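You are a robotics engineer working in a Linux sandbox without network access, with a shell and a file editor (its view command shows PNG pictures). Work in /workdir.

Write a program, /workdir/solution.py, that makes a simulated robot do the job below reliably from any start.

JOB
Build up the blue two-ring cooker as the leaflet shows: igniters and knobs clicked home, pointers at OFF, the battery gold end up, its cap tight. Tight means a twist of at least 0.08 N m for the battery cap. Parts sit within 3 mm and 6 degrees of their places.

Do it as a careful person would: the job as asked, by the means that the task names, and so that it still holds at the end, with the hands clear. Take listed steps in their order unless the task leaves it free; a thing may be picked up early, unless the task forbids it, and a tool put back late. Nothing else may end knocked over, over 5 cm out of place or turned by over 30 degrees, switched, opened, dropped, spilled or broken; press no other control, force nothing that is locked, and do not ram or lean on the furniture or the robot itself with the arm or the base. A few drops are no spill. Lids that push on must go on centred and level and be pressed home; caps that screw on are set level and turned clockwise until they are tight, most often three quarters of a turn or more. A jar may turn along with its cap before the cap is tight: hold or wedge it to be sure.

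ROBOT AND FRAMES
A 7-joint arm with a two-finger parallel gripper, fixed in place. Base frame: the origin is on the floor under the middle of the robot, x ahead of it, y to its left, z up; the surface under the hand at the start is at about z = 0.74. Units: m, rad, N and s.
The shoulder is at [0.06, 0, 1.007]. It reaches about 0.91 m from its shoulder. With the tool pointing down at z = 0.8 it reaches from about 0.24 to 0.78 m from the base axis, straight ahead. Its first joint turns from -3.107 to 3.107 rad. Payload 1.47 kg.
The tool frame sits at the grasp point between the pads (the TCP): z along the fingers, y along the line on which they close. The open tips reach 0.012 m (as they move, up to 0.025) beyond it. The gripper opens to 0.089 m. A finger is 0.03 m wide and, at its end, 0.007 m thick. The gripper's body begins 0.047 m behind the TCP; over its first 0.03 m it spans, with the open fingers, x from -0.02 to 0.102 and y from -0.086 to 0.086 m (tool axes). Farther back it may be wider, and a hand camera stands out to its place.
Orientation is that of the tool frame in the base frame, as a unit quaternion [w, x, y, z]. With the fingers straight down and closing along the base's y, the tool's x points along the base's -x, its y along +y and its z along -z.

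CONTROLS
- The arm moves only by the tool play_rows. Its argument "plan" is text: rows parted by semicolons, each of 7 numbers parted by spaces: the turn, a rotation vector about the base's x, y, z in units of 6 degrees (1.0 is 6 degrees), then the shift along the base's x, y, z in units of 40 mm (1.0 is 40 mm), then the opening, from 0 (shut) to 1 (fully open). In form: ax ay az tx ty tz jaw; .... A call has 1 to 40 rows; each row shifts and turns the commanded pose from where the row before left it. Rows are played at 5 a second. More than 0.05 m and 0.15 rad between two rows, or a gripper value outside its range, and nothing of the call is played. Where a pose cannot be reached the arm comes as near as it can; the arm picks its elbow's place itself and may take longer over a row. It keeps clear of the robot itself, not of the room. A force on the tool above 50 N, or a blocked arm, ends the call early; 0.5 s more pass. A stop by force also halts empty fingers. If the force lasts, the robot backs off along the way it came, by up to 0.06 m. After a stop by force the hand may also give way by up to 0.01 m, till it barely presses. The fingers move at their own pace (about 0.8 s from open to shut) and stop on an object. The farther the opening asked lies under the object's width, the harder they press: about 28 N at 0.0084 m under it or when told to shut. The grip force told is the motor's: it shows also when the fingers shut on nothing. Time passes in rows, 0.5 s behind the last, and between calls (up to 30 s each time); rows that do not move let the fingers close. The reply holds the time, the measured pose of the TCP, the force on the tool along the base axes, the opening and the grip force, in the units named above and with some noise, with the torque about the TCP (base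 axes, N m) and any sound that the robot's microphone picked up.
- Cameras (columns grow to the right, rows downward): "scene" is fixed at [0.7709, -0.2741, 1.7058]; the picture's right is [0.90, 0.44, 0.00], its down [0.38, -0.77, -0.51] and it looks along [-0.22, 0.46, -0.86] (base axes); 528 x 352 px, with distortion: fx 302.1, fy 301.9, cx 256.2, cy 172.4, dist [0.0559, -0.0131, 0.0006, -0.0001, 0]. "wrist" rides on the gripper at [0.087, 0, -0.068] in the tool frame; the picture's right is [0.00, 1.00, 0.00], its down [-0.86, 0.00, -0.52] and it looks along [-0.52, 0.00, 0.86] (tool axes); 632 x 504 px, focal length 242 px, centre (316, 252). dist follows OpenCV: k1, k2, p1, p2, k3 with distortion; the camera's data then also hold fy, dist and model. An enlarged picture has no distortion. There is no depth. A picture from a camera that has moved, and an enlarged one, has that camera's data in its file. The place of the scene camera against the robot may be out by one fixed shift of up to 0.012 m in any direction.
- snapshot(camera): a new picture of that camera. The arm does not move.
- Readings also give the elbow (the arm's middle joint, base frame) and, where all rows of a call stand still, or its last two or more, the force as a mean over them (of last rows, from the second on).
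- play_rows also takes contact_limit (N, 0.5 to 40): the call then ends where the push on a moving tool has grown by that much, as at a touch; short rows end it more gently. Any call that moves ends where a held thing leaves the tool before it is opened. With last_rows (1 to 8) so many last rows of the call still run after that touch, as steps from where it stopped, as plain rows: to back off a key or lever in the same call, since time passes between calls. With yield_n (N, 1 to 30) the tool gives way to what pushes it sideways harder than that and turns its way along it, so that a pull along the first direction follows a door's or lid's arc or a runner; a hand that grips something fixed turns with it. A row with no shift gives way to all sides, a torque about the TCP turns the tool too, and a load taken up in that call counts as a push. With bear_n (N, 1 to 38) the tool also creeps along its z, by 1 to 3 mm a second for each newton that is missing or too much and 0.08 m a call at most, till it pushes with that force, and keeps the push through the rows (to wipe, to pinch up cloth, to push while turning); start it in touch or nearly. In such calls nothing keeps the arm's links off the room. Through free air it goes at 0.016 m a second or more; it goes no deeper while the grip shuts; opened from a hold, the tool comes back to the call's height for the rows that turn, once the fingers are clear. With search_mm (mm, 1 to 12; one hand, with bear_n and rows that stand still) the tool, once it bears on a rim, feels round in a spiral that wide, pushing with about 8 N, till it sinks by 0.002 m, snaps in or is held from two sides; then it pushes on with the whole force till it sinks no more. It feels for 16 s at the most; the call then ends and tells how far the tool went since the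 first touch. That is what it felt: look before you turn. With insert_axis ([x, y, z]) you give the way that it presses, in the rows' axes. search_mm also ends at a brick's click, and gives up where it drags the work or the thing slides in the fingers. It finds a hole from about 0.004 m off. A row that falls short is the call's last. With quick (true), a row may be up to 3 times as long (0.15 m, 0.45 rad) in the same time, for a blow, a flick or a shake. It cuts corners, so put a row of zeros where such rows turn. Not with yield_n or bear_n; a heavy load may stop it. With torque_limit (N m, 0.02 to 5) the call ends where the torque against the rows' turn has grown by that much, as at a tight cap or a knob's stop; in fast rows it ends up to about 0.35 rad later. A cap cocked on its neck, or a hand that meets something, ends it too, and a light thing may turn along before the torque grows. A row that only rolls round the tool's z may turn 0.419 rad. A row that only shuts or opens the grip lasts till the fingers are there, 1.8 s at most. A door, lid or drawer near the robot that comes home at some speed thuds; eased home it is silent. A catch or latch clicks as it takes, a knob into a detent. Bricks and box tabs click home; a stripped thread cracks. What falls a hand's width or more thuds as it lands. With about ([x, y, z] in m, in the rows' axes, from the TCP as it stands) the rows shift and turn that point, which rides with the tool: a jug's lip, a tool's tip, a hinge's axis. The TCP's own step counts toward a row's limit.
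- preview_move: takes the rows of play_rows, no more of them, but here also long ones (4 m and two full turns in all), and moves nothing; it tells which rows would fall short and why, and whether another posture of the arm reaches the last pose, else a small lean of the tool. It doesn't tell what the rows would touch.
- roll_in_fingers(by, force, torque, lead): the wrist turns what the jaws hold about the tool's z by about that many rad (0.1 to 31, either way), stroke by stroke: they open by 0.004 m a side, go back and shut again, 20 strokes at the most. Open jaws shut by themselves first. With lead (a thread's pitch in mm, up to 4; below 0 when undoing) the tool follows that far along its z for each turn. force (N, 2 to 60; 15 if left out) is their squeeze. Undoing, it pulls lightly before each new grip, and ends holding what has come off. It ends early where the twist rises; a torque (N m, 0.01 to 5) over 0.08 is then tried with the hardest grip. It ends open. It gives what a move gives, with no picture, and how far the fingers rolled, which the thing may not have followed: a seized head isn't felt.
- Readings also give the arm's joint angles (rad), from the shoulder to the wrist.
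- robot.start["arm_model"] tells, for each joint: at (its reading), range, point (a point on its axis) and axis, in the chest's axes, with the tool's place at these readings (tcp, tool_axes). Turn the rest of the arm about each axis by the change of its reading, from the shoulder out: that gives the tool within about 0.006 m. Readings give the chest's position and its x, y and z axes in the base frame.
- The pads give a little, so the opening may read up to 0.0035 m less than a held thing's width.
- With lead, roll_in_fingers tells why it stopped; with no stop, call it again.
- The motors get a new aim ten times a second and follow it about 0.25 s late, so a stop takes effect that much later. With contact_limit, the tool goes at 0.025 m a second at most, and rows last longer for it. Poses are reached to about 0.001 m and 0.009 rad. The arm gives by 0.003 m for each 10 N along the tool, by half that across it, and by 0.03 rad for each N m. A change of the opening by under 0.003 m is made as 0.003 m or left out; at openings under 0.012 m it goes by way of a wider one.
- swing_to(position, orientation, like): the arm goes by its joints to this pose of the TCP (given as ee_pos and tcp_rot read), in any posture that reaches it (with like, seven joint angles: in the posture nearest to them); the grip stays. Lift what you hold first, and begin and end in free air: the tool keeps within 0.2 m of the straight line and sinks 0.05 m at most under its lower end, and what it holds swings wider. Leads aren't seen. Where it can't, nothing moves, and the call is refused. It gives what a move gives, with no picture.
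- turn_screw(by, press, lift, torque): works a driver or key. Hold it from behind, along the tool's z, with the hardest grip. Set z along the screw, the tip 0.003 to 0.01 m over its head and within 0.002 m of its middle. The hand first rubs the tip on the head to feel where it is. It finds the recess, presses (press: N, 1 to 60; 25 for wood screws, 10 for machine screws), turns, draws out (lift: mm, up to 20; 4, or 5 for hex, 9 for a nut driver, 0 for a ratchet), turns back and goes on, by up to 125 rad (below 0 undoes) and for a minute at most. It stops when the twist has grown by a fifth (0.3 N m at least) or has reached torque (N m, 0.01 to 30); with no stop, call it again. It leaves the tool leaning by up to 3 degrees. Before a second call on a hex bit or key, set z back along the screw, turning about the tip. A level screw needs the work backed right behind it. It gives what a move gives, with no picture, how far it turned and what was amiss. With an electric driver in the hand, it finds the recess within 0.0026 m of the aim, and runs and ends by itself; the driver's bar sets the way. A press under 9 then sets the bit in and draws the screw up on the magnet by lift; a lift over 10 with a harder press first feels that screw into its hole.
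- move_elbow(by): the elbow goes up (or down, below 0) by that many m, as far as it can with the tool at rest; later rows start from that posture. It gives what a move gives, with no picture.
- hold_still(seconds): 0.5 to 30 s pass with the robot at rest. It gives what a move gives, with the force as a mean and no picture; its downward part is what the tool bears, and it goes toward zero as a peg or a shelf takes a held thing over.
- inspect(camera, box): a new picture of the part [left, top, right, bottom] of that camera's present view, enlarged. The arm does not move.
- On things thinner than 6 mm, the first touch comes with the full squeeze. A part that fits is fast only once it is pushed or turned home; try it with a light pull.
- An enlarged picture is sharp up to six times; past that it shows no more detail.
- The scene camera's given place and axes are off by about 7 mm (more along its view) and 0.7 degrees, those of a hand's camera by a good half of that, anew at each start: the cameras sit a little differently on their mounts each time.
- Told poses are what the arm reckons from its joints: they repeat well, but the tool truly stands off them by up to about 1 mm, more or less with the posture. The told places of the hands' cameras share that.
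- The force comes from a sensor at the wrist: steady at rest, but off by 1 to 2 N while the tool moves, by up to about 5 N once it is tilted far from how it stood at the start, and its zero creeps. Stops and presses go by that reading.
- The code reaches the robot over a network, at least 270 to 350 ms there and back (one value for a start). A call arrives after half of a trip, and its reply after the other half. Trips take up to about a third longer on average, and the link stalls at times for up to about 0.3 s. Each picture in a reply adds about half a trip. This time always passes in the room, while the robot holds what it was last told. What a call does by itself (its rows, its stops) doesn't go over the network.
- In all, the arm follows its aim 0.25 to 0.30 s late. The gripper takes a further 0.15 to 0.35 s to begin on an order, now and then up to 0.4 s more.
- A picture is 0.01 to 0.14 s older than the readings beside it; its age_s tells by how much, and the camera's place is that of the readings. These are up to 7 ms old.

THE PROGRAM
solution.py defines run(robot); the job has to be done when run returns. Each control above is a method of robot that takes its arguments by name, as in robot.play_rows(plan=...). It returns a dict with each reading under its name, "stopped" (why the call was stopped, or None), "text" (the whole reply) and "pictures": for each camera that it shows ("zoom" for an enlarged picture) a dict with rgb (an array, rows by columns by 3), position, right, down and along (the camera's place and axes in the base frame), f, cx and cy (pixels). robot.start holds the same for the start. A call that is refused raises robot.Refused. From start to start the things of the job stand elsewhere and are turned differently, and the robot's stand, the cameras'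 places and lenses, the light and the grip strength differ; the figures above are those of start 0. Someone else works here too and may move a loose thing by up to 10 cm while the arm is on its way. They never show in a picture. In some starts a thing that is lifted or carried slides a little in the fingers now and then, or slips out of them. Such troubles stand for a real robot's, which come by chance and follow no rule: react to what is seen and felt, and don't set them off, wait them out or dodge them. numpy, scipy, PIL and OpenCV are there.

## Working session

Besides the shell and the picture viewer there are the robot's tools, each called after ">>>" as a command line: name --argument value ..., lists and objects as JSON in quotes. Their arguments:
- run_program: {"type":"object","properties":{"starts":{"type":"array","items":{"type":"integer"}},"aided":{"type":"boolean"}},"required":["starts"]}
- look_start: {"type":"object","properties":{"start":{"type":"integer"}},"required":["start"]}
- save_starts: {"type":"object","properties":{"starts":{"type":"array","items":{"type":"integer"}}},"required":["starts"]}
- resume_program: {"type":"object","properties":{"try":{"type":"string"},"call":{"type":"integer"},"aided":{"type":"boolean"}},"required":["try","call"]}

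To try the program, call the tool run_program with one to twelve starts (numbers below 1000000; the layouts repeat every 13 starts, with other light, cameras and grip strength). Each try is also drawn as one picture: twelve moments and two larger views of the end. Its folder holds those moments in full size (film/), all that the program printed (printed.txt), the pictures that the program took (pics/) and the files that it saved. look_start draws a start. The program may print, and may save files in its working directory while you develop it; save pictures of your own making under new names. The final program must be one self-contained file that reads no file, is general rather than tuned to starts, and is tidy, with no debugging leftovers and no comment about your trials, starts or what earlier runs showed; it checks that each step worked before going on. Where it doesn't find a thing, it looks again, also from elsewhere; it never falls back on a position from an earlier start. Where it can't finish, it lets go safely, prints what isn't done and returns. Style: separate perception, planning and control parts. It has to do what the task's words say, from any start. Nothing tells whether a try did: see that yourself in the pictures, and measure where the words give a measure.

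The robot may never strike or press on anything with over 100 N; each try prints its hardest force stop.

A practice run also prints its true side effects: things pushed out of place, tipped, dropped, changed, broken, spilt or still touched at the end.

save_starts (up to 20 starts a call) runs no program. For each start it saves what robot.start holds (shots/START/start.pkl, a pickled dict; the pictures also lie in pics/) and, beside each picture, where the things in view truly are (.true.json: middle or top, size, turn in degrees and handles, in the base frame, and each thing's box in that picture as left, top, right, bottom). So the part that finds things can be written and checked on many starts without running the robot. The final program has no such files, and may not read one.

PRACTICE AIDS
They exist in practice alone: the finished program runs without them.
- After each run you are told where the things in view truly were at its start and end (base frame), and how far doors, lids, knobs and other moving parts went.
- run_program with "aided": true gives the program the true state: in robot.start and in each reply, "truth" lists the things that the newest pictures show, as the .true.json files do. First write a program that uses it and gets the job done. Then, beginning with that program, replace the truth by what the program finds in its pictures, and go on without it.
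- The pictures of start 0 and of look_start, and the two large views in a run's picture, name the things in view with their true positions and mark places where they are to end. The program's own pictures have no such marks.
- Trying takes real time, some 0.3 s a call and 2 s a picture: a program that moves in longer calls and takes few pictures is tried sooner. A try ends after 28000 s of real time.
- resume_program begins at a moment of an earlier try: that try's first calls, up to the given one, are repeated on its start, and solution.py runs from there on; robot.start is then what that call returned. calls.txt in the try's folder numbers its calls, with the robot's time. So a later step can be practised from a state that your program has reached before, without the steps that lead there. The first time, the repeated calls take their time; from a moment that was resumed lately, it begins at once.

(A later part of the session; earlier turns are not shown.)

```bash
cd /workdir; cat src/14_terrain.py src/15_kinematics.py src/20_cameras.py
```

```text
class Terrain:
    """A map of the heights of all that stands on the table, drawn in the cooker's frame."""

    CORNER = np.array([-0.8, -0.5])
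    CELLS = (1600, 1100)
    SIGHT_STEPS = np.geomspace(1.5 * MM, 0.13, 26)

    def __init__(self, cooker, things=()):
        self.cooker, self.to_cooker = cooker, inverse(cooker)
        self.ground = np.full(self.CELLS, TABLE_LEVEL, np.float32)
        for outline, level in ((BOARD_OUTLINE, BOARD_LEVEL), (BODY_OUTLINE, 0), (PLATE_OUTLINE, PLATE_LEVEL)):
            self.ground[self._block(outline)] = level
        heights = self.ground.copy()
        for outline, level in KEEP_OUT:
            heights[self._block(outline)] = level
        self.things = list(things)
        clouds = [shape.cloud + at for shape, at in FIXTURES]
        points = np.vstack(clouds + [apply(self.to_cooker @ frame, shape.cloud) for shape, frame in things])
        np.maximum.at(heights, self._cells(points), points[:, 2].astype(np.float32))
        self._widened = {0: cv2.morphologyEx(heights, cv2.MORPH_CLOSE, np.ones((3, 3)))}

    def _cells(self, points):
        cells = np.clip(((points[..., :2] - self.CORNER) / MM + 0.5).astype(int), 0, np.array(self.CELLS) - 1)
        return cells[..., 0], cells[..., 1]

    def _block(self, outline):
        return tuple(slice(first, last + 1) for first, last in self._cells(outline))

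    def on_ground(self, places):
        """The points on the table, the board or the cooker at these places of the cooker's frame."""
        return apply(self.cooker, np.c_[places, self.ground[self._cells(places)]])

    def levels_near(self, point, distance):
        """The heights on which a thing near the point may rest."""
        place = apply(self.to_cooker, point)[:2]
        levels = np.unique(self.ground[self._block(np.array([place - distance, place + distance]))])
        levels = levels[(levels < TABLE_LEVEL / 2) == (self.ground[self._cells(place)] < TABLE_LEVEL / 2)]
        if levels[-1] > PLATE_LEVEL / 2:
            levels = np.r_[levels, BURNERS[0, 2]]
        return levels + self.cooker[2, 3]

    def _heights(self, spread):
        if spread not in self._widened:
            kernel = round_kernel(spread) if spread < 8 else np.ones((2 * spread + 1, 2 * spread + 1), np.uint8)
            self._widened[spread] = cv2.dilate(self._widened[0], kernel)
        return self._widened[spread]

    def clearance(self, points, spread=0):
        """How high the points stand over all that lies within `spread` millimetres of them."""
        points = apply(self.to_cooker, points)
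        return points[..., 2] - self._heights(spread)[self._cells(points)]

    def room(self, tools, points, spread):
        """The least clearance of points that ride on the tool, for each of the tool's poses."""
        return self.clearance(carried(tools, points), spread).min(1)

    def shifted_room(self, points, shifts, spread):
        """The least clearance of the points, for each shift of them all."""
        points, shifts = apply(self.to_cooker, points), shifts @ self.cooker[:3, :3]
        places = np.ravel_multi_index(self._cells(points), self.CELLS)
        steps = np.round(shifts[:, :2] / MM).astype(int) @ [self.CELLS[1], 1]
        heights = self._heights(spread).take(places + steps[:, None], mode="clip")
        return (np.float32(points[:, 2]) - heights).min(1) + shifts[:, 2]

    def hides(self, eyes, points, spread=0):
        """Whether something stands between the eyes and the points."""
        sight = points[..., None, :] + unit(eyes - points)[:, None] * self.SIGHT_STEPS[:, None]
        return (self.clearance(sight, spread) < -0.5 * MM).any(1)

    def bare_spots(self):
        """Points on the board and the cooker, and how far the bare flat ground reaches round each."""
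        bare = (self._heights(1) - self.ground < 0.5 * MM) & (self.ground > TABLE_LEVEL + MM)
        bare &= self.ground == cv2.erode(self.ground, np.ones((3, 3)))
        radii = cv2.distanceTransform(np.uint8(bare), cv2.DIST_L2, 5) * MM
        places = grid(*[spaced(low, high, 8 * MM) for low, high in BOARD_OUTLINE.T])
        return self.on_ground(places), radii[self._cells(places)]


class Kinematics:
    """The arm as a chain of turning joints. Its methods take many postures or poses at once."""

    JOINT_MARGIN = 0.12

    def __init__(self, start):
        model = start["arm_model"]
        chest = pose(start["chest position"], np.transpose(start["chest axes"]))
        self.rest = np.array(model["at"])
        self.low, self.high = np.transpose(model["range"]) + [[self.JOINT_MARGIN], [-self.JOINT_MARGIN]]
        self.points = apply(chest, model["point"])
        self.axes = unit(np.array(model["axis"]) @ chest[:3, :3].T)
        self.tool = chest @ pose(model["tcp"], turn(turn_vector(np.transpose(model["tool_axes"]))))
        self.shoulder = self.points[0]
        self._twists = np.zeros((7, 4, 4))
        self._twists[:, :3, :3] = np.cross(np.eye(3), self.axes[:, None])
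        self._twists[:, :3, 3] = np.cross(self.points, self.axes)

    def forward(self, joints):
        """The tool's poses, and a point and the direction of each joint's axis."""
        angles = (joints - self.rest)[:, :, None, None]
        links = np.eye(4) + np.sin(angles) * self._twists + (1 - np.cos(angles)) * (self._twists @ self._twists)
        for index in range(1, 7):
            links[:, index] = links[:, index - 1] @ links[:, index]
        points = (links[..., :3, :3] @ self.points[..., None])[..., 0] + links[..., :3, 3]
        return links[:, -1] @ self.tool, points, (links[..., :3, :3] @ self.axes[..., None])[..., 0]

    def solve(self, tools, seeds=None):
        """Postures with the elbow up for the tool's poses, and whether each reaches its pose."""
        joints = self._seeds(tools) if seeds is None else np.tile(seeds, (len(tools) // len(np.atleast_2d(seeds)), 1))
        for step in range(26):
            reached, points, axes = self.forward(joints)
            twist = turn_vector(tools[:, :3, :3] @ reached[:, :3, :3].transpose(0, 2, 1))
            error = np.c_[tools[:, :3, 3] - reached[:, :3, 3], 0.3 * twist]
            slopes = np.concatenate([np.cross(axes, reached[:, None, :3, 3] - points), 0.3 * axes], 2)
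            drift = -joints * [0, 0, 0.3, 0, 0.08, 0, 0] * (step < 18)
            wanted = error - np.einsum("nj,njk->nk", drift, slopes)
            damped = slopes.transpose(0, 2, 1) @ slopes + 3e-4 * np.eye(6)
            change = drift + (slopes @ np.linalg.solve(damped, wanted[..., None]))[..., 0]
            joints = joints + change / np.maximum(1, abs(change).max(1, keepdims=True) / 0.5)
            joints[:, 6] = (joints[:, 6] + np.pi) % (2 * np.pi) - np.pi
            joints[:, :6] = np.clip(joints[:, :6], self.low[:6], self.high[:6])
        return joints, (np.linalg.norm(error, axis=1) < 0.5 * MM) & (abs(joints[:, 6]) < self.high[6])

    def _seeds(self, tools):
        wrists = tools[:, :3, 3] - 0.25 * tools[:, :3, 2] - self.shoulder
        joints = np.tile([0, 0.3, 0, 1.5, 0, 1.2, 0], (len(tools), 1))
        joints[:, 0] = np.arctan2(wrists[:, 1], wrists[:, 0])
        relative = self.forward(joints)[0][:, :3, :3].transpose(0, 2, 1) @ tools[:, :3, :3]
        roll = np.arctan2(relative[:, 1, 0] - relative[:, 0, 1], relative[:, 0, 0] + relative[:, 1, 1])
        joints[:, 6] = roll * np.sign(self.axes[6] @ self.tool[:3, 2])
        return joints

    @staticmethod
    def strain(joints):
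        """How awkward postures are: stretched, leaning back, with a straight or twisted wrist, or near a stop."""
        excess = [abs(joints[:, 2]) - 0.5, -0.45 - joints[:, 1], joints[:, 3] - 2.45, 0.45 - joints[:, 3],
                  abs(joints[:, 4]) - 1.3, 0.45 - abs(joints[:, 5]), joints[:, 5] - 2.5, abs(joints[:, 6]) - 2.6]
        return 2 * np.maximum(0, excess).sum(0)


# ======================================================================================
# Perception: pictures, the cooker's place and the camera's mount
# ======================================================================================

def ramp(values, low, high):
    return np.clip((values - low) / (high - low), 0, 1)


def find_edges(image, faintest=0.004):
    """Per pixel: how surely a sharp edge runs there, times 1 and times the cosine and sine of its doubled angle."""
    smooth = cv2.GaussianBlur(np.log(image.astype(np.float32) + 45), (0, 0), 0.8)
    across, down = (cv2.Sobel(smooth, cv2.CV_32F, *order, scale=1 / 8) for order in ((1, 0), (0, 1)))
    cosine, sine = (across ** 2 - down ** 2).mean(2), (2 * across * down).mean(2)
    size = np.sqrt(np.hypot(cosine, sine)) + 1e-6
    sharp = np.maximum(0, size - 0.8 * cv2.GaussianBlur(size, (0, 0), 2.5))
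    noise = max(faintest, 1.6 * float(np.median(size)))
    strength = sharp ** 2 / (sharp ** 2 + noise ** 2) * (size / cv2.dilate(size, np.ones((3, 3)))) ** 2
    return np.dstack([strength, strength * cosine / size ** 2, strength * sine / size ** 2])


class View:
    """A picture with the pose of its camera; `correction` is the error of the camera's mount."""

    def __init__(self, picture, correction=None, mount=None, gap=Hand.OPEN):
        self.rgb, self.gap = picture["rgb"], gap
        self.focal, self.centre = picture["f"], np.array([picture["cx"], picture["cy"]]) - 0.5
        if picture.get("dist") is not None:
            lens = np.array([[self.focal, 0, self.centre[0]], [0, self.focal, self.centre[1]], [0, 0, 1]])
            self.rgb = cv2.undistort(self.rgb, lens, np.array(picture["dist"], float))
        axes = np.transpose([picture["right"], picture["down"], picture["along"]])
        self.told = pose(picture["position"], turn(turn_vector(axes)))
        self.camera = self.told if correction is None else self.told @ correction
        self.tool = None if mount is None else self.told @ inverse(mount)
        self.size = np.array(self.rgb.shape[1::-1])

    @property
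    def eye(self):
        return self.camera[:3, 3]

    def project(self, points):
        seen = (points - self.eye) @ self.camera[:3, :3]
        return self.focal * seen[..., :2] / np.maximum(seen[..., 2:], 0.01) + self.centre

    def rays(self, pixels):
        slopes = (np.asarray(pixels) - self.centre) / self.focal
        return np.concatenate([slopes, np.ones_like(slopes[..., :1])], -1) @ self.camera[:3, :3].T

    def on_level(self, pixels, height):
        rays = self.rays(pixels)
        return self.eye + rays * (height - self.eye[2]) / np.minimum(rays[..., 2:], -1e-3)

    def pixel_size(self, point):
        return (point - self.eye) @ self.camera[:3, 2] / self.focal

    def holds(self, pixels, border=2):
        return ((pixels >= border) & (pixels < self.size - 1 - border)).all(-1)

    def shows(self, points):
        """Which of the points are in the picture and not behind the hand."""
        to_tool = inverse(self.tool)
        behind = Hand.hides(apply(to_tool, self.eye), apply(to_tool, points), self.gap, 0.6 * MM)
        return self.holds(self.project(points)) & ~behind

    def covered_by(self, solids, clouds, margin):
        """A mask of the pixels near convex solids, given by their corners, and near clouds of points."""
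        mask = np.zeros(self.size[::-1], np.uint8)
        for corners in solids:
            cv2.fillConvexPoly(mask, cv2.convexHull(self.project(corners).astype(np.int32)), 1)
        for cloud in clouds:
            pixels = self.project(cloud)
            mask[*np.round(pixels[self.holds(pixels, 0)]).astype(int).T[::-1]] = 1
        return cv2.dilate(mask, round_kernel(min(round(margin / self.table_pixel), 20))) > 0

    @cached_property
    def table_pixel(self):
        return self.pixel_size(self.on_level(self.size / 2, TABLE_HEIGHT))

    @cached_property
    def colours(self):
        """How well each pixel fits each of the parts' colours, from 0 to 1, in the light of its surroundings."""
        image = cv2.GaussianBlur(self.rgb, (0, 0), 0.8)
        window = 2 * int(np.clip(0.06 / self.table_pixel / 8, 4, 40)) + 1
        small = cv2.resize(image, None, fx=1 / 8, fy=1 / 8, interpolation=cv2.INTER_AREA)
        small = cv2.medianBlur(cv2.copyMakeBorder(small, *[window] * 4, cv2.BORDER_REFLECT), window)
        surroundings = cv2.resize(small[window:-window, window:-window], tuple(self.size))
        levels = np.log(image.astype(np.float32) + 20)
        relative = levels - np.log(surroundings.astype(np.float32) + 20)
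        reddish, yellowish = levels[..., 0] - levels[..., 1], levels[..., 1] - levels[..., 2]
        cooler, lighter = relative[..., 2] - relative[..., 0], relative.mean(2)
        grey = ramp(reddish, 0.24, 0.14) * ramp(yellowish, 0.24, 0.14) * ramp(yellowish, -0.5, -0.3)
        return {"red": ramp(reddish, 0.3, 0.45) * ramp(yellowish, 0.4, 0.25),
                "brass": ramp(yellowish, 0.27, 0.45) * ramp(reddish, 0.02, 0.12),
                "green": ramp(yellowish - reddish, 0.12, 0.26) * ramp(reddish, 0.14, 0.06),
                "dark": grey * ramp(lighter, -0.25, -0.55),
                "pale": grey * ramp(cooler, 0.02, 0.14) * ramp(lighter, -0.5, -0.25),
                "white": grey * ramp(lighter, -0.15, 0.15)}

    @cached_property
    def strong_edges(self):
        return find_edges(self.rgb, 0.015)

    def detail(self, mask):
        """How much edge runs in several directions near each pixel; a straight edge counts for little."""
        edges = cv2.GaussianBlur(self.strong_edges * mask[..., None], (0, 0), min(6 * MM / self.table_pixel, 25))
        return edges[..., 0] - 0.85 * np.hypot(edges[..., 1], edges[..., 2])


def blue_mask(rgb):
    red, green, blue = rgb.astype(np.float32).transpose(2, 0, 1)
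    return (blue > 1.45 * red + 12) & (blue > 1.12 * green)


def blue_spot(view):
    """Where the largest blue patch of a picture lies at the cooker's height, or None."""
    mask = cv2.morphologyEx(blue_mask(view.rgb).astype(np.uint8), cv2.MORPH_OPEN, np.ones((3, 3)))
    count, labels = cv2.connectedComponents(mask)
    best, best_size = None, 60
    for label in range(1, count):
        points = view.on_level(np.argwhere(labels == label)[:, ::-1], TABLE_HEIGHT - TABLE_LEVEL)
        spot = np.median(points, axis=0)
        if len(points) > best_size and 0.2 < np.hypot(*spot[:2]) < 1.0:
            best, best_size = spot, len(points)
    return best


def white_dots(view, height):
    """The pixels of round white spots on blue, and their diameters if they lie at that height."""
    red = view.rgb[..., 0].astype(np.float32)
    reach = int(np.clip(9 * MM / view.pixel_size(view.on_level(view.size / 2, height)), 4, 60))
    window = np.ones((2 * reach + 1, 2 * reach + 1), np.uint8)
    contrast = red - cv2.morphologyEx(cv2.GaussianBlur(red, (0, 0), 1), cv2.MORPH_OPEN, window)
    mask = (contrast > np.maximum(20, 0.5 * cv2.dilate(contrast, np.ones((7, 7))))).astype(np.uint8)
    bluish = view.rgb[..., 2] > 1.15 * red
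    pixels, diameters = [], []
    for contour in cv2.findContours(mask, cv2.RETR_LIST, cv2.CHAIN_APPROX_NONE)[0]:
        rim = contour[:, 0].astype(float)
        if len(rim) < 10 or not view.holds(rim, 6).all():
            continue
        on_panel = view.on_level(rim, height)
        radii = np.linalg.norm(on_panel - on_panel.mean(0), axis=1)
        diameter = 2 * radii.mean() + view.pixel_size(on_panel[0])
        if not 3.5 * MM < diameter < 12 * MM or radii.std() > 0.13 * radii.mean():
            continue
        inside = cv2.drawContours(np.zeros_like(mask), [contour], -1, 1, -1)
        near = cv2.dilate(inside, round_kernel(2)) > 0
        ring = (cv2.dilate(inside, round_kernel(5)) > 0) & ~near
        if mask[inside > 0].mean() < 0.95 or bluish[ring].mean() < 0.7:
            continue
        dark, light = np.median(red[ring]), np.median(red[inside > 0])
        weights = np.clip(2 * (red[near] - dark) / max(light - dark, 1) - 0.5, 0, 1)
        pixels.append(np.average(np.argwhere(near)[:, ::-1], axis=0, weights=weights + 1e-9))
        diameters.append(diameter)
    return np.reshape(pixels, (-1, 2)), np.array(diameters)


def cooker_from_dots(view):
    """The cooker's rough pose from the two large and two small dots on its panel, or None."""
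    height = TABLE_HEIGHT - TABLE_LEVEL
    pixels, diameters = white_dots(view, height)
    points = view.on_level(pixels, height)
    span = PANEL_DOTS[2] - PANEL_DOTS[0]
    best, best_error = None, 5 * MM
    for left, right in grid(*[np.flatnonzero(diameters > 7 * MM)] * 2):
        scale = np.linalg.norm(points[right] - points[left]) / np.linalg.norm(span)
        if abs(scale - 1) > 0.12:
            continue
        rotation = shortest_turn(span, points[right] - points[left])
        expected = points[left] + scale * (PANEL_DOTS - PANEL_DOTS[0]) @ rotation.T
        error = np.linalg.norm(expected[:, None] - points, axis=2).min(1).max()
        if error < best_error and rotation[2, 2] > 0:
            first_dot = view.eye + (points[left] - view.eye) / scale
            best, best_error = pose(first_dot - rotation @ PANEL_DOTS[0], rotation), error
    return best


def sighted_dots(view, cooker, tolerance):
    """The panel's dots that a picture shows near their expected places, as (told camera, dot, ray) triples."""
    pixels, diameters = white_dots(view, cooker[2, 3])
    points = view.on_level(pixels, cooker[2, 3])
    sightings = []
    for index, dot in enumerate(PANEL_DOTS):
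        misses = np.linalg.norm(points - apply(cooker, dot), axis=1) + ((diameters > 7 * MM) == index % 2)
        if len(misses) and misses.min() < tolerance:
            sightings.append((view.told, dot, np.append((pixels[misses.argmin()] - view.centre) / view.focal, 1)))
    return sightings


def adjust_cooker(sightings, cooker, correction, mount_spread):
    """Fits the cooker's pose and the mount's error to the sightings; also gives how far each one is missed."""
    cameras, dots, rays = (np.array(column) for column in zip(*sightings))

    def unpack(values):
        return shifted(cooker @ pose(rotation=turn(Z * values[3])), values[:3]), correction @ nudge(values[4:])

    def misses(values):
        frame, error = unpack(values)
        true = cameras @ error
        seen = np.einsum("ni,nij->nj", apply(frame, dots) - true[:, :3, 3], true[:, :3, :3])
        return seen[:, :2] - rays[:, :2] * seen[:, 2:]

    def residuals(values):
        return np.r_[misses(values).ravel() / (0.15 * MM), values[4:7] / mount_spread, values[7:] / (2 * mount_spread)]

    fit = least_squares(residuals, np.zeros(10), loss="soft_l1", f_scale=2, x_scale=MM)
    return *unpack(fit.x), np.linalg.norm(misses(fit.x), axis=1)
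```

```bash
cd /workdir; cat src/22_matching.py src/30_space.py src/32_grasps.py
```

```text
# ======================================================================================
# Perception: matching shapes to pictures
# ======================================================================================

FREE = np.array([10 * MM] * 3 + [0.3] * 3)
COLOUR_WEIGHT = 0.25


class Cutout:
    """A view's surroundings of a point, at a scale that suits a shape, with the edges in them."""

    BINS = 12

    def __init__(self, view, point, reach, shape):
        self.view = view
        native = view.pixel_size(point)
        self.pixel = max(min(shape.size / 170, 0.6 * MM), 0.8 * native)
        self.scale = native / self.pixel
        half = int(1.1 * (reach + shape.size / 2) / self.pixel) + 8
        self.origin = view.project(point) - half / self.scale
        self.side = 2 * half + 1
        self.edges = find_edges(self.resampled(view.rgb))

    def resampled(self, image):
        image = cv2.GaussianBlur(image.astype(np.float32), (0, 0), max(0.3, 0.45 / self.scale))
        warp = np.c_[np.eye(2) * self.scale, -self.origin * self.scale]
        return cv2.warpAffine(image, warp, (self.side, self.side), borderMode=cv2.BORDER_REPLICATE)

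    def project(self, points):
        return (self.view.project(points) - self.origin) * self.scale

    def outline(self, shape, frame, step, terrain):
        """The shape's visible edges: their points in space, their pixels and their normals in the picture.

        With a terrain, those that it or the hand hides are left out.
        """
        points, tangents = shape.outline(apply(inverse(frame), self.view.eye), step)
        points, tangents = apply(frame, points), tangents @ frame[:3, :3].T
        if terrain is not None:
            seen = self.view.shows(points) & ~terrain.hides(self.view.eye, points)
            points, tangents = points[seen], tangents[seen]
        pixels = self.project(points)
        along = unit(self.project(points + 0.1 * MM * tangents) - pixels)
        return points, pixels, along[:, ::-1] * [1, -1]

    def responses(self, pixels, normals, offsets):
        """How surely an edge with each normal lies at each offset along that normal."""
        spots = (pixels[:, None] + normals[:, None] * offsets[:, None]).astype(np.float32)
        strength, cosine, sine = cv2.remap(self.edges, spots, None, cv2.INTER_LINEAR).transpose(2, 0, 1)
        agreement = cosine * (normals[:, :1] ** 2 - normals[:, 1:] ** 2) + sine * 2 * normals[:, :1] * normals[:, 1:]
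        return strength * np.maximum(0, agreement / (strength + 1e-6)) ** 4

    def coarse_edges(self, factor):
        """Maps, smaller by the factor, of how surely an edge of each direction runs nearby."""
        strength, cosine, sine = self.edges.transpose(2, 0, 1)
        maps = []
        for angle in around(self.BINS):
            agreement = np.maximum(0, (cosine * np.cos(angle) + sine * np.sin(angle)) / (strength + 1e-6))
            response = cv2.GaussianBlur((strength * agreement ** 3).astype(np.float32), (0, 0), 0.7)
            spread = cv2.GaussianBlur(cv2.dilate(response, round_kernel(factor // 2 + 1)), (0, 0), 0.6 * factor)
            maps.append(spread[::factor, ::factor])
        return np.array(maps)


def visible_patches(kind, frame, eye):
    """The colours of a part that face the eye, each with its points in space."""
    own_eye = apply(inverse(frame), eye)
    return [(colour, apply(frame, points[kind.shape.shows(own_eye, points)])) for colour, points in kind.patches]


def rough_poses(kind, cutouts, point, reach, levels, rests):
    """For each rotation, the best pose in which the part rests on one of the levels near the point; best first."""
    shape = kind.shape
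    cell = min(shape.size / 45, 2.2 * MM)
    across = np.arange(-reach, reach + cell / 2, cell)
    offsets = grid(across, across, np.array(levels) - levels[0])
    layers = []
    for cutout in cutouts:
        factor = max(1, round(cell / cutout.pixel))
        colours = [cv2.blur(cutout.resampled(cutout.view.colours[colour]), (factor, factor))[::factor, ::factor]
                   for colour, _ in kind.patches]
        layers.append((cutout, factor, np.array([*cutout.coarse_edges(factor), *colours])))
    found = []
    for rotation in rests:
        middle = np.r_[point[:2], levels[0] - ((shape.sparse - shape.middle) @ rotation[2]).min()]
        frame = pose(middle - rotation @ shape.middle, rotation)
        total = 0
        for cutout, factor, maps in layers:
            _, pixels, normals = cutout.outline(shape, frame, 2 * cell, None)
            layer = np.round(np.arctan2(normals[:, 1], normals[:, 0]) / np.pi * cutout.BINS).astype(int) % cutout.BINS
            weights = np.full(len(layer), 1 / len(layer))
            for index, (_, points) in enumerate(visible_patches(kind, frame, cutout.view.eye)):
                pixels, layer = np.r_[pixels, cutout.project(points)], np.r_[layer, [cutout.BINS + index] * len(points)]
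                weights = np.r_[weights, np.full(len(points), COLOUR_WEIGHT / len(kind.patches) / max(1, len(points)))]
            shifts = np.round((cutout.project(middle + offsets) - cutout.project(middle)) / factor).astype(int)
            low = shifts.min(0)
            windows = sliding_window_view(maps, np.ptp(shifts, axis=0)[::-1] + 1, axis=(1, 2))
            corners = np.clip(np.round(pixels / factor).astype(int) + low, 0, np.array(windows.shape[2:0:-1]) - 1)
            scores = np.tensordot(weights.astype(np.float32), windows[layer.astype(int), *corners.T[::-1]], 1)
            total = total + scores[*(shifts - low).T[::-1]]
        found.append((total.max(), shifted(frame, offsets[total.argmax()])))
    return [frame for _, frame in sorted(found, key=lambda entry: -entry[0])]


def refine(shape, frame, cutouts, terrain, spread=FREE, capture=None, axes=np.eye(3)):
    """Draws the shape's outline onto the edges of all pictures; gives its pose and each picture's own shift.

    `spread` tells how far the part may shift along and turn about each of the axes. Several pictures never
    agree exactly, so each may also shift and grow a little by itself.
    """
    finest = 1.1 * max(cutout.pixel for cutout in cutouts)
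    capture = capture or max(min(shape.size / 30, 3 * MM), 1.5 * finest)
    slack = np.array([0.35 * MM, 0.35 * MM, 0.01]) * (1 if len(cutouts) > 1 else 1e-3)
    stiffness = 1 / np.r_[spread, np.tile(slack, len(cutouts))] ** 2
    state = np.zeros(len(stiffness))
    for width in np.r_[np.geomspace(capture, finest, 9), finest, finest]:
        normal, pull = np.diag(stiffness), -stiffness * state
        for index, cutout in enumerate(cutouts):
            points, pixels, normals = cutout.outline(shape, frame, shape.size / 50, terrain)
            if len(points) == 0:
                continue
            own = slice(6 + 3 * index, 9 + 3 * index)
            slopes = np.zeros((len(points), len(state)))
            for axis in range(3):
                moved = cutout.project(points + 0.1 * MM * axes[:, axis]) - pixels
                slopes[:, axis] = np.sum(moved * normals, axis=1) * cutout.pixel / (0.1 * MM)
            slopes[:, 3:6] = np.cross((points - apply(frame, shape.middle)) @ axes, slopes[:, :3])
            slopes[:, own] = np.c_[normals, np.sum((pixels - pixels.mean(0)) * normals, axis=1) * cutout.pixel]
            pixels = pixels + normals * (slopes[:, own] @ state[own])[:, None] / cutout.pixel
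            offsets = np.linspace(-2.5, 2.5, int(7 * width / cutout.pixel) + 2) * width
            weights = cutout.responses(pixels, normals, offsets / cutout.pixel) * np.exp(-0.5 * (offsets / width) ** 2)
            misses = 1.4 * weights @ offsets / (weights.sum(1) + 1e-6)
            trust = 100 * weights.max(1) / len(points) / width ** 2
            normal, pull = normal + slopes.T @ (slopes * trust[:, None]), pull + slopes.T @ (trust * misses)
        step = np.linalg.solve(normal, pull)
        state += step
        pivot = pose(apply(frame, shape.middle), axes)
        frame = pivot @ nudge(step) @ inverse(pivot) @ frame
    return frame, state[6:].reshape(-1, 3)[:, :2]


@dataclass
class Match:
    """A part's pose, with the shares of its outline and of its colours that the pictures bear out."""

    frame: np.ndarray
    edges: float
    colours: float

    @property
    def score(self):
        return self.edges + COLOUR_WEIGHT * self.colours


def rate(kind, frame, cutouts, shifts, terrain):
    shape, offsets = kind.shape, np.linspace(-1.5, 1.5, 7)
    found, visible, whole, colours = 0, 0, 0, {colour: [] for colour, _ in kind.patches}
    for cutout, shift in zip(cutouts, shifts):
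        view = cutout.view
        points, pixels, normals = cutout.outline(shape, frame, shape.size / 70, None)
        weights = np.where(shape.on_silhouette(*(apply(inverse(frame), p) for p in (view.eye, points))), 1, 0.4)
        whole += weights.sum()
        weights *= view.shows(points) & ~terrain.hides(view.eye, points)
        near = cutout.responses(pixels + shift / cutout.pixel, normals, offsets) * np.exp(-0.12 * offsets ** 2)
        found, visible = found + near.max(1) @ weights, visible + weights.sum()
        for colour, points in visible_patches(kind, frame, view.eye):
            pixels = view.project(points[view.shows(points) & ~terrain.hides(view.eye, points)])
            colours[colour] += list(view.colours[colour][*np.round(pixels).astype(int).T[::-1]])
    shares = [np.mean(values) if values else 0.3 for values in colours.values()]
    return Match(frame, found / max(visible, 0.35 * whole), np.mean(shares))


def best_match(kind, frames, cutouts, terrain, spread=FREE, capture=None, axes=np.eye(3)):
    fits = [refine(kind.shape, frame, cutouts, terrain, spread, capture, axes) for frame in frames]
    return max((rate(kind, frame, cutouts, shifts, terrain) for frame, shifts in fits), key=lambda match: match.score)


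def locate(kind, views, point, reach, terrain, hint=None):
    """The pose of a part of that kind near the point that fits the pictures best."""
    cutouts = [Cutout(view, point, reach, kind.shape) for view in views]
    levels = terrain.levels_near(point, reach + kind.shape.size / 2)
    frames = rough_poses(kind, cutouts, point, reach, levels, kind.rests)[:5]
    return best_match(kind, frames if hint is None else [hint, *frames], cutouts, terrain)


class Behind:
    """Stands in for a terrain where a held part may hide things as well."""

    def __init__(self, terrain, shape, frame):
        self.terrain, self.shape, self.to_shape = terrain, shape, inverse(frame)

    def hides(self, eye, points):
        eye_there, points_there = apply(self.to_shape, eye), apply(self.to_shape, points)
        sight = points_there[:, None] + unit(eye_there - points_there)[:, None] * spaced(0, 0.1, 1.5 * MM)[:, None]
        return self.terrain.hides(eye, points) | self.shape.contains(sight).any(1)


def likely_spots(kind, views, terrain, area, on_cooker):
    """Where the pictures show the colour and the busy edges of a part that is not known yet; likeliest first."""
    cell = 2 * MM
    axes = [np.arange(low, high, cell) for low, high in area.T]
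    points = terrain.on_ground(grid(*axes)).reshape(len(axes[0]), len(axes[1]), 3) + Z * kind.showiest_height
    radius = round(kind.shape.radius / cell)
    inner = ring_kernel(radius - 4 if kind is SUPPORT else 0, radius + 1)
    outer = ring_kernel(radius + 3, radius + 8)
    body = [] if on_cooker else [apply(terrain.cooker, grid(*BODY_OUTLINE.T, [BOARD_LEVEL, 0]))]
    parts = [apply(frame, shape.cloud) for shape, frame in terrain.things]
    fixtures = [apply(terrain.cooker, shape.sparse + at) for shape, at in FIXTURES if shape is not DISC_SHAPE]
    total, weight = np.zeros(points.shape[:2]), np.zeros(points.shape[:2])
    for view in views:
        fingers = [apply(view.tool, grid(*box.T)) for box in Hand.finger_boxes(view.gap)[[0, 1, 4, 5]]]
        free = ~view.covered_by(fingers + body, parts, 3 * MM)
        layers = [free, free * sum(view.colours[colour] for colour, _ in kind.patches if colour != "white"),
                  view.detail(free & ~view.covered_by([], fixtures, 2.5 * MM))]
        pixels = view.project(points).astype(np.float32)
        seen, colour, detail = cv2.split(cv2.remap(cv2.blur(np.float32(np.dstack(layers)), (3, 3)), pixels, None,
                                                   cv2.INTER_LINEAR))
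        standing_out = cv2.filter2D(colour, -1, inner) - cv2.filter2D(colour, -1, outer)
        seen = cv2.filter2D(seen, -1, inner) ** 2
        total += seen * (np.maximum(standing_out, 0) + 0.15) * (cv2.filter2D(detail, -1, inner) + 0.003)
        weight += seen
    likeness = np.float32(total / (weight + 0.5))
    peaks = (likeness == cv2.dilate(likeness, round_kernel(max(8, radius // 2)))) & (likeness > 0.001)
    peaks[:, 0] = False
    peaks &= terrain.clearance(points) > -25 * MM
    return points[peaks][np.argsort(-likeness[peaks])]


def find_parts(kind, count, views, terrain, area, on_cooker=False, ruled_out=()):
    """Up to `count` matches of that kind in the area of the cooker's frame, best first."""
    matches = []
    spots = [spot for spot in likely_spots(kind, views, terrain, area, on_cooker)
             if all(np.linalg.norm((spot - other)[:2]) > 12 * MM for other in ruled_out)]
    for spot in spots[:6 + 2 * count]:
        good = [view for view in views if view.shows(spot[None])[0] and not terrain.hides(view.eye, spot[None])[0]]
        good.sort(key=lambda view: np.abs(view.project(spot) / view.size - 0.5).max())
        if good and all(np.linalg.norm((spot - kind.middle(other.frame))[:2]) > kind.shape.radius for other in matches):
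            matches.append(locate(kind, good[:2], spot, 6 * MM + 0.3 * kind.shape.height, terrain))
            matches.sort(key=lambda match: -match.score)
            if len(matches) >= count and matches[count - 1].score > kind.sure_score:
                break
    return matches


# ======================================================================================
# Planning: free space, ways through it and places to look from
# ======================================================================================

class Space:
    """Tells where the arm can go, and by which way."""

    COLUMN_RADIUS = 0.115
    LINK_RADIUS = 0.06
    TRAVEL_ROOM = 0.02
    LOOKOUT_RINGS = ((88, 1), (75, 8), (62, 12), (50, 16), (38, 16))

    def __init__(self, kinematics, terrain):
        self.kinematics, self.terrain = kinematics, terrain

    def postures(self, tools, gap=Hand.OPEN):
        """A posture for each pose and its cost, which is infinite where the arm can't go or would hit something."""
        joints, reached = self.kinematics.solve(tools)
        points = self.kinematics.forward(joints)[1]
        links = np.stack([points[:, 5], (2 * points[:, 5] + points[:, 3]) / 3, carried(tools, -0.24 * Z[None])[:, 0]], 1)
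        reached &= self.terrain.clearance(links, 55).min(1) > self.LINK_RADIUS
        hand = carried(tools, Hand.body_points(gap)[::7]) - self.kinematics.shoulder
        reached &= np.hypot(hand[..., 0], hand[..., 1]).min(1) > self.COLUMN_RADIUS
        reached &= joints[:, 1] > -0.75
        return joints, np.where(reached, self.kinematics.strain(joints), np.inf)

    def way(self, start, joints, goal, goal_joints, riders):
        """Poses from start to goal that turn the wrist the right way round and lift the riders over the terrain."""
        count = int(max(np.linalg.norm(goal[:3, 3] - start[:3, 3]) / 0.03, abs(goal_joints - joints).max() / 0.1)) + 2
        path = self.kinematics.forward(np.linspace(joints, goal_joints, count))[0]
        line = np.linspace(start[:3, 3], goal[:3, 3], count)
        outward = (line - self.kinematics.shoulder) * [1, 1, 0]
        radii = np.linalg.norm(outward, axis=1)
        least = np.minimum(np.linspace(radii[0], radii[-1], count), 0.45)
        path[:, :3, 3] = line + unit(outward) * np.maximum(0, least - radii)[:, None]
        path[0], path[-1] = start, goal
        lift = np.maximum(0, self.TRAVEL_ROOM - self.terrain.room(path, riders, 20))
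        lift = np.max([lift, np.r_[lift[1:], 0], np.r_[0, lift[:-1]]], axis=0)
        heights = path[:, 2, 3] + lift
        path[:, 2, 3] = np.minimum(np.maximum.accumulate(heights), np.maximum.accumulate(heights[::-1])[::-1])
        return [*path, goal]

    def lookouts(self, point, distance, mount, joints, wish, heading):
        """Poses and postures that have the point in the free part of the picture, best first.

        `wish` gives a cost for each direction from the point to the camera; the tool's x is drawn to `heading`.
        """
        directions = np.array([direction_at(azimuth, rise * DEG) for rise, count in self.LOOKOUT_RINGS
                               for azimuth in around(count)])
        costs = wish(directions)
        aim = mount[:3, :3] @ unit(np.array([0, -0.3, 1]))
        tools, tool_costs = [], []
        for index in np.argsort(costs)[:28]:
            upright = shortest_turn(-Z, -directions[index]) @ FINGERS_DOWN @ shortest_turn(aim, Z)
            for rotation in turn(np.outer(around(10), directions[index])) @ upright:
                tools.append(pose(point + distance * directions[index] - rotation @ mount[:3, 3], rotation))
                tool_costs.append(costs[index])
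        tools = np.array(tools)
        postures, strain = self.postures(tools)
        free = self.terrain.room(tools, Hand.outer_points(Hand.OPEN), 20) > self.TRAVEL_ROOM
        total = strain + tool_costs + 0.06 * abs(postures - joints).sum(1) - tools[:, :3, 0] @ heading
        total[~free] = np.inf
        return [(tools[index], postures[index]) for index in np.argsort(total)[:12] if np.isfinite(total[index])]


# ======================================================================================
# Planning: how to take a part and where to put it
# ======================================================================================

@dataclass
class Move:
    """A part is taken with the tool at `grasp` in the part's frame, and brought to `place`."""

    grasp: np.ndarray
    width: float
    place: Place
    cost: float


class Planner:
    """Finds holds on a part that suit both where it lies and where it goes, by way of a rest if there are none."""

    HOVER = 55 * MM
    STEEPEST, STEEPEST_CLOSING = 68 * DEG, 46 * DEG
    LEAST_ROOM = 0.5 * MM
    REST_COST = 2.5

    def __init__(self, space, kind):
        self.space, self.terrain, self.kind = space, space.terrain, kind
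        self.ends = np.cumsum([0] + [len(grips.costs) for grips in kind.grips])
        self.own_costs = np.concatenate([grips.costs for grips in kind.grips])
        self.own_costs -= self.own_costs.min()

    def _arm_costs(self, tools, slant):
        """What it costs the arm to hold the tool in each pose, and to hover before it."""
        tilts, closing_tilts = angle_between(tools[:, :3, 2], -Z), abs(angle_between(tools[:, :3, 1], Z) - np.pi / 2)
        costs = np.full(len(tools), np.inf)
        usable = (tilts < min(slant, self.STEEPEST) + 0.01) & (closing_tilts < self.STEEPEST_CLOSING)
        if usable.any():
            hovers = tools[usable] @ pose(-Z * self.HOVER)
            strain = self.space.postures(np.concatenate([tools[usable], hovers]), 30 * MM)[1].reshape(2, -1).max(0)
            costs[usable] = strain + 0.6 * tilts[usable] ** 2 + 0.8 * closing_tilts[usable]
        return costs

    def _room_costs(self, tool, shifts, width, slack):
        """What it costs that the hand comes close to other things, for each shift of the tool's pose."""
        fingers = apply(tool, Hand.closing_points(width))
        body = apply(tool, Hand.body_points(Hand.opening_for(width)))
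        body = body[self.terrain.clearance(body, 40) < 45 * MM]
        costs = np.zeros(len(shifts))
        for points, spread, least, weight in ((fingers, 1, self.LEAST_ROOM, 0.3), (body, 7, 4 * MM, 0.5)):
            left = np.isfinite(costs)
            if len(points) and left.any():
                near, wide = (self.terrain.shifted_room(points, shifts[left], s) - least for s in (spread, 2 * spread + 1))
                tight = ramp(near, 3 * least, 0) + 2 * ramp(wide, 0, -3 * MM) + 2 * ramp(near, 0, -slack - 1e-6)
                costs[left] += np.where(near > -slack, weight * tight, np.inf)
        return costs

    def grip_costs(self, place, wanted, refused=()):
        """For each wanted grip: its least cost on a part in that place, and the tool's pose that has it."""
        costs, tools = np.full(self.ends[-1], np.inf), np.zeros((self.ends[-1], 4, 4))
        options = []
        for grips, first, last in zip(self.kind.grips, self.ends, self.ends[1:]):
            chosen = np.flatnonzero(wanted[first:last] & ((abs(grips.places[:, 0]) < MM) | (not place.on_axis)))
            if len(chosen):
                centre = grips.places[chosen].mean(0)
                options += [(grips, first + chosen, (grips.places[chosen] - centre) @ frame[:3, :3].T,
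                             frame @ pose(centre, grips.rotation)) for frame in place.frame @ grips.handle.frames]
        if not options:
            return costs, tools
        centred = np.array([tool for *_, tool in options])
        arm_costs = self._arm_costs(centred, place.slant)
        for tool in refused:
            arm_costs[np.linalg.norm(centred[:, :3, :3] - tool[:3, :3], axis=(1, 2)) < 0.3] = np.inf
        for index in np.argsort(arm_costs)[:np.isfinite(arm_costs).sum()]:
            grips, numbers, shifts, tool = options[index]
            open_ones = costs[numbers] > arm_costs[index]
            numbers, shifts = numbers[open_ones], shifts[open_ones]
            total = arm_costs[index] + self._room_costs(tool, shifts, grips.handle.width, place.slack)
            better = total < costs[numbers]
            costs[numbers[better]], tools[numbers[better]] = total[better], tool
            tools[numbers[better], :3, 3] += shifts[better]
        return costs, tools

    def rests(self, near, lying):
        """Places on bare ground, handy for the arm, where the part can be set down to be taken anew."""
        points, radii = self.terrain.bare_spots()
        reach = np.linalg.norm((points - self.space.kinematics.shoulder)[:, :2], axis=1)
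        merit = np.minimum(radii, 45 * MM) - 0.1 * abs(reach - 0.48) - 0.015 * np.linalg.norm(points - near, axis=1)
        merit[radii < 8 * MM + (self.kind.shape.size / 2 if lying else self.kind.shape.radius)] = -np.inf
        places = []
        for _ in range(4):
            if np.isfinite(merit.max()):
                point = points[merit.argmax()]
                merit[np.linalg.norm(points - point, axis=1) < 0.1] = -np.inf
                frames = [self.kind.resting(rotation, point) for rotation in (leaning(90, 12) if lying else upright())]
                places += [Place(self.kind.squared(frame, self.terrain.cooker)) for frame in frames]
        return places

    def _best_onward(self, place, onward):
        """The least cost of going on from a place, given each grip's cost from there on."""
        total = self.own_costs + onward
        return (total + self.grip_costs(place, np.isfinite(total))[0]).min()

    def first_move(self, frame, seat, refused=()):
        """The first move of the cheapest way from the part's pose to its seat, or None."""
        every = np.ones(self.ends[-1], bool)
        taking, tools = self.grip_costs(Place(frame), every, refused)
        taking += self.own_costs
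        onward, goals = self.grip_costs(seat, every)[0], np.full(self.ends[-1], seat)
        for lying in [False] * self.kind.stands + [True] * self.kind.lies:
            if (taking + onward).min() < self.REST_COST + 1.5:
                break
            rests = self.rests(frame[:3, 3], lying)
            values = np.array([self.REST_COST + self._best_onward(rest, onward) for rest in rests])
            wanted = np.isfinite(taking) | (self.kind.lies and not lying)
            for index in np.argsort(values)[:min(6, np.isfinite(values).sum())]:
                total = values[index] + self.grip_costs(rests[index], wanted)[0]
                goals[total < onward] = rests[index]
                onward = np.minimum(onward, total)
        best = np.argmin(taking + onward)
        if np.isinf(taking[best] + onward[best]):
            return None
        width = self.kind.grips[np.searchsorted(self.ends, best, "right") - 1].handle.width
        return Move(inverse(frame) @ tools[best], width, goals[best], taking[best] + onward[best])

    def put_downs(self, grasp, width, place):
        """The poses that a part in that grasp can take at the place, best first."""
        frames = place.frame @ self.kind.alike
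        tools = frames @ grasp
        costs = self._arm_costs(tools, place.slant + 15 * DEG)
        for index in np.flatnonzero(np.isfinite(costs)):
            costs[index] += self._room_costs(tools[index], np.zeros((1, 3)), width, place.slack + 1.5 * MM)[0]
        return frames[np.argsort(costs)[:np.isfinite(costs).sum()]]
```

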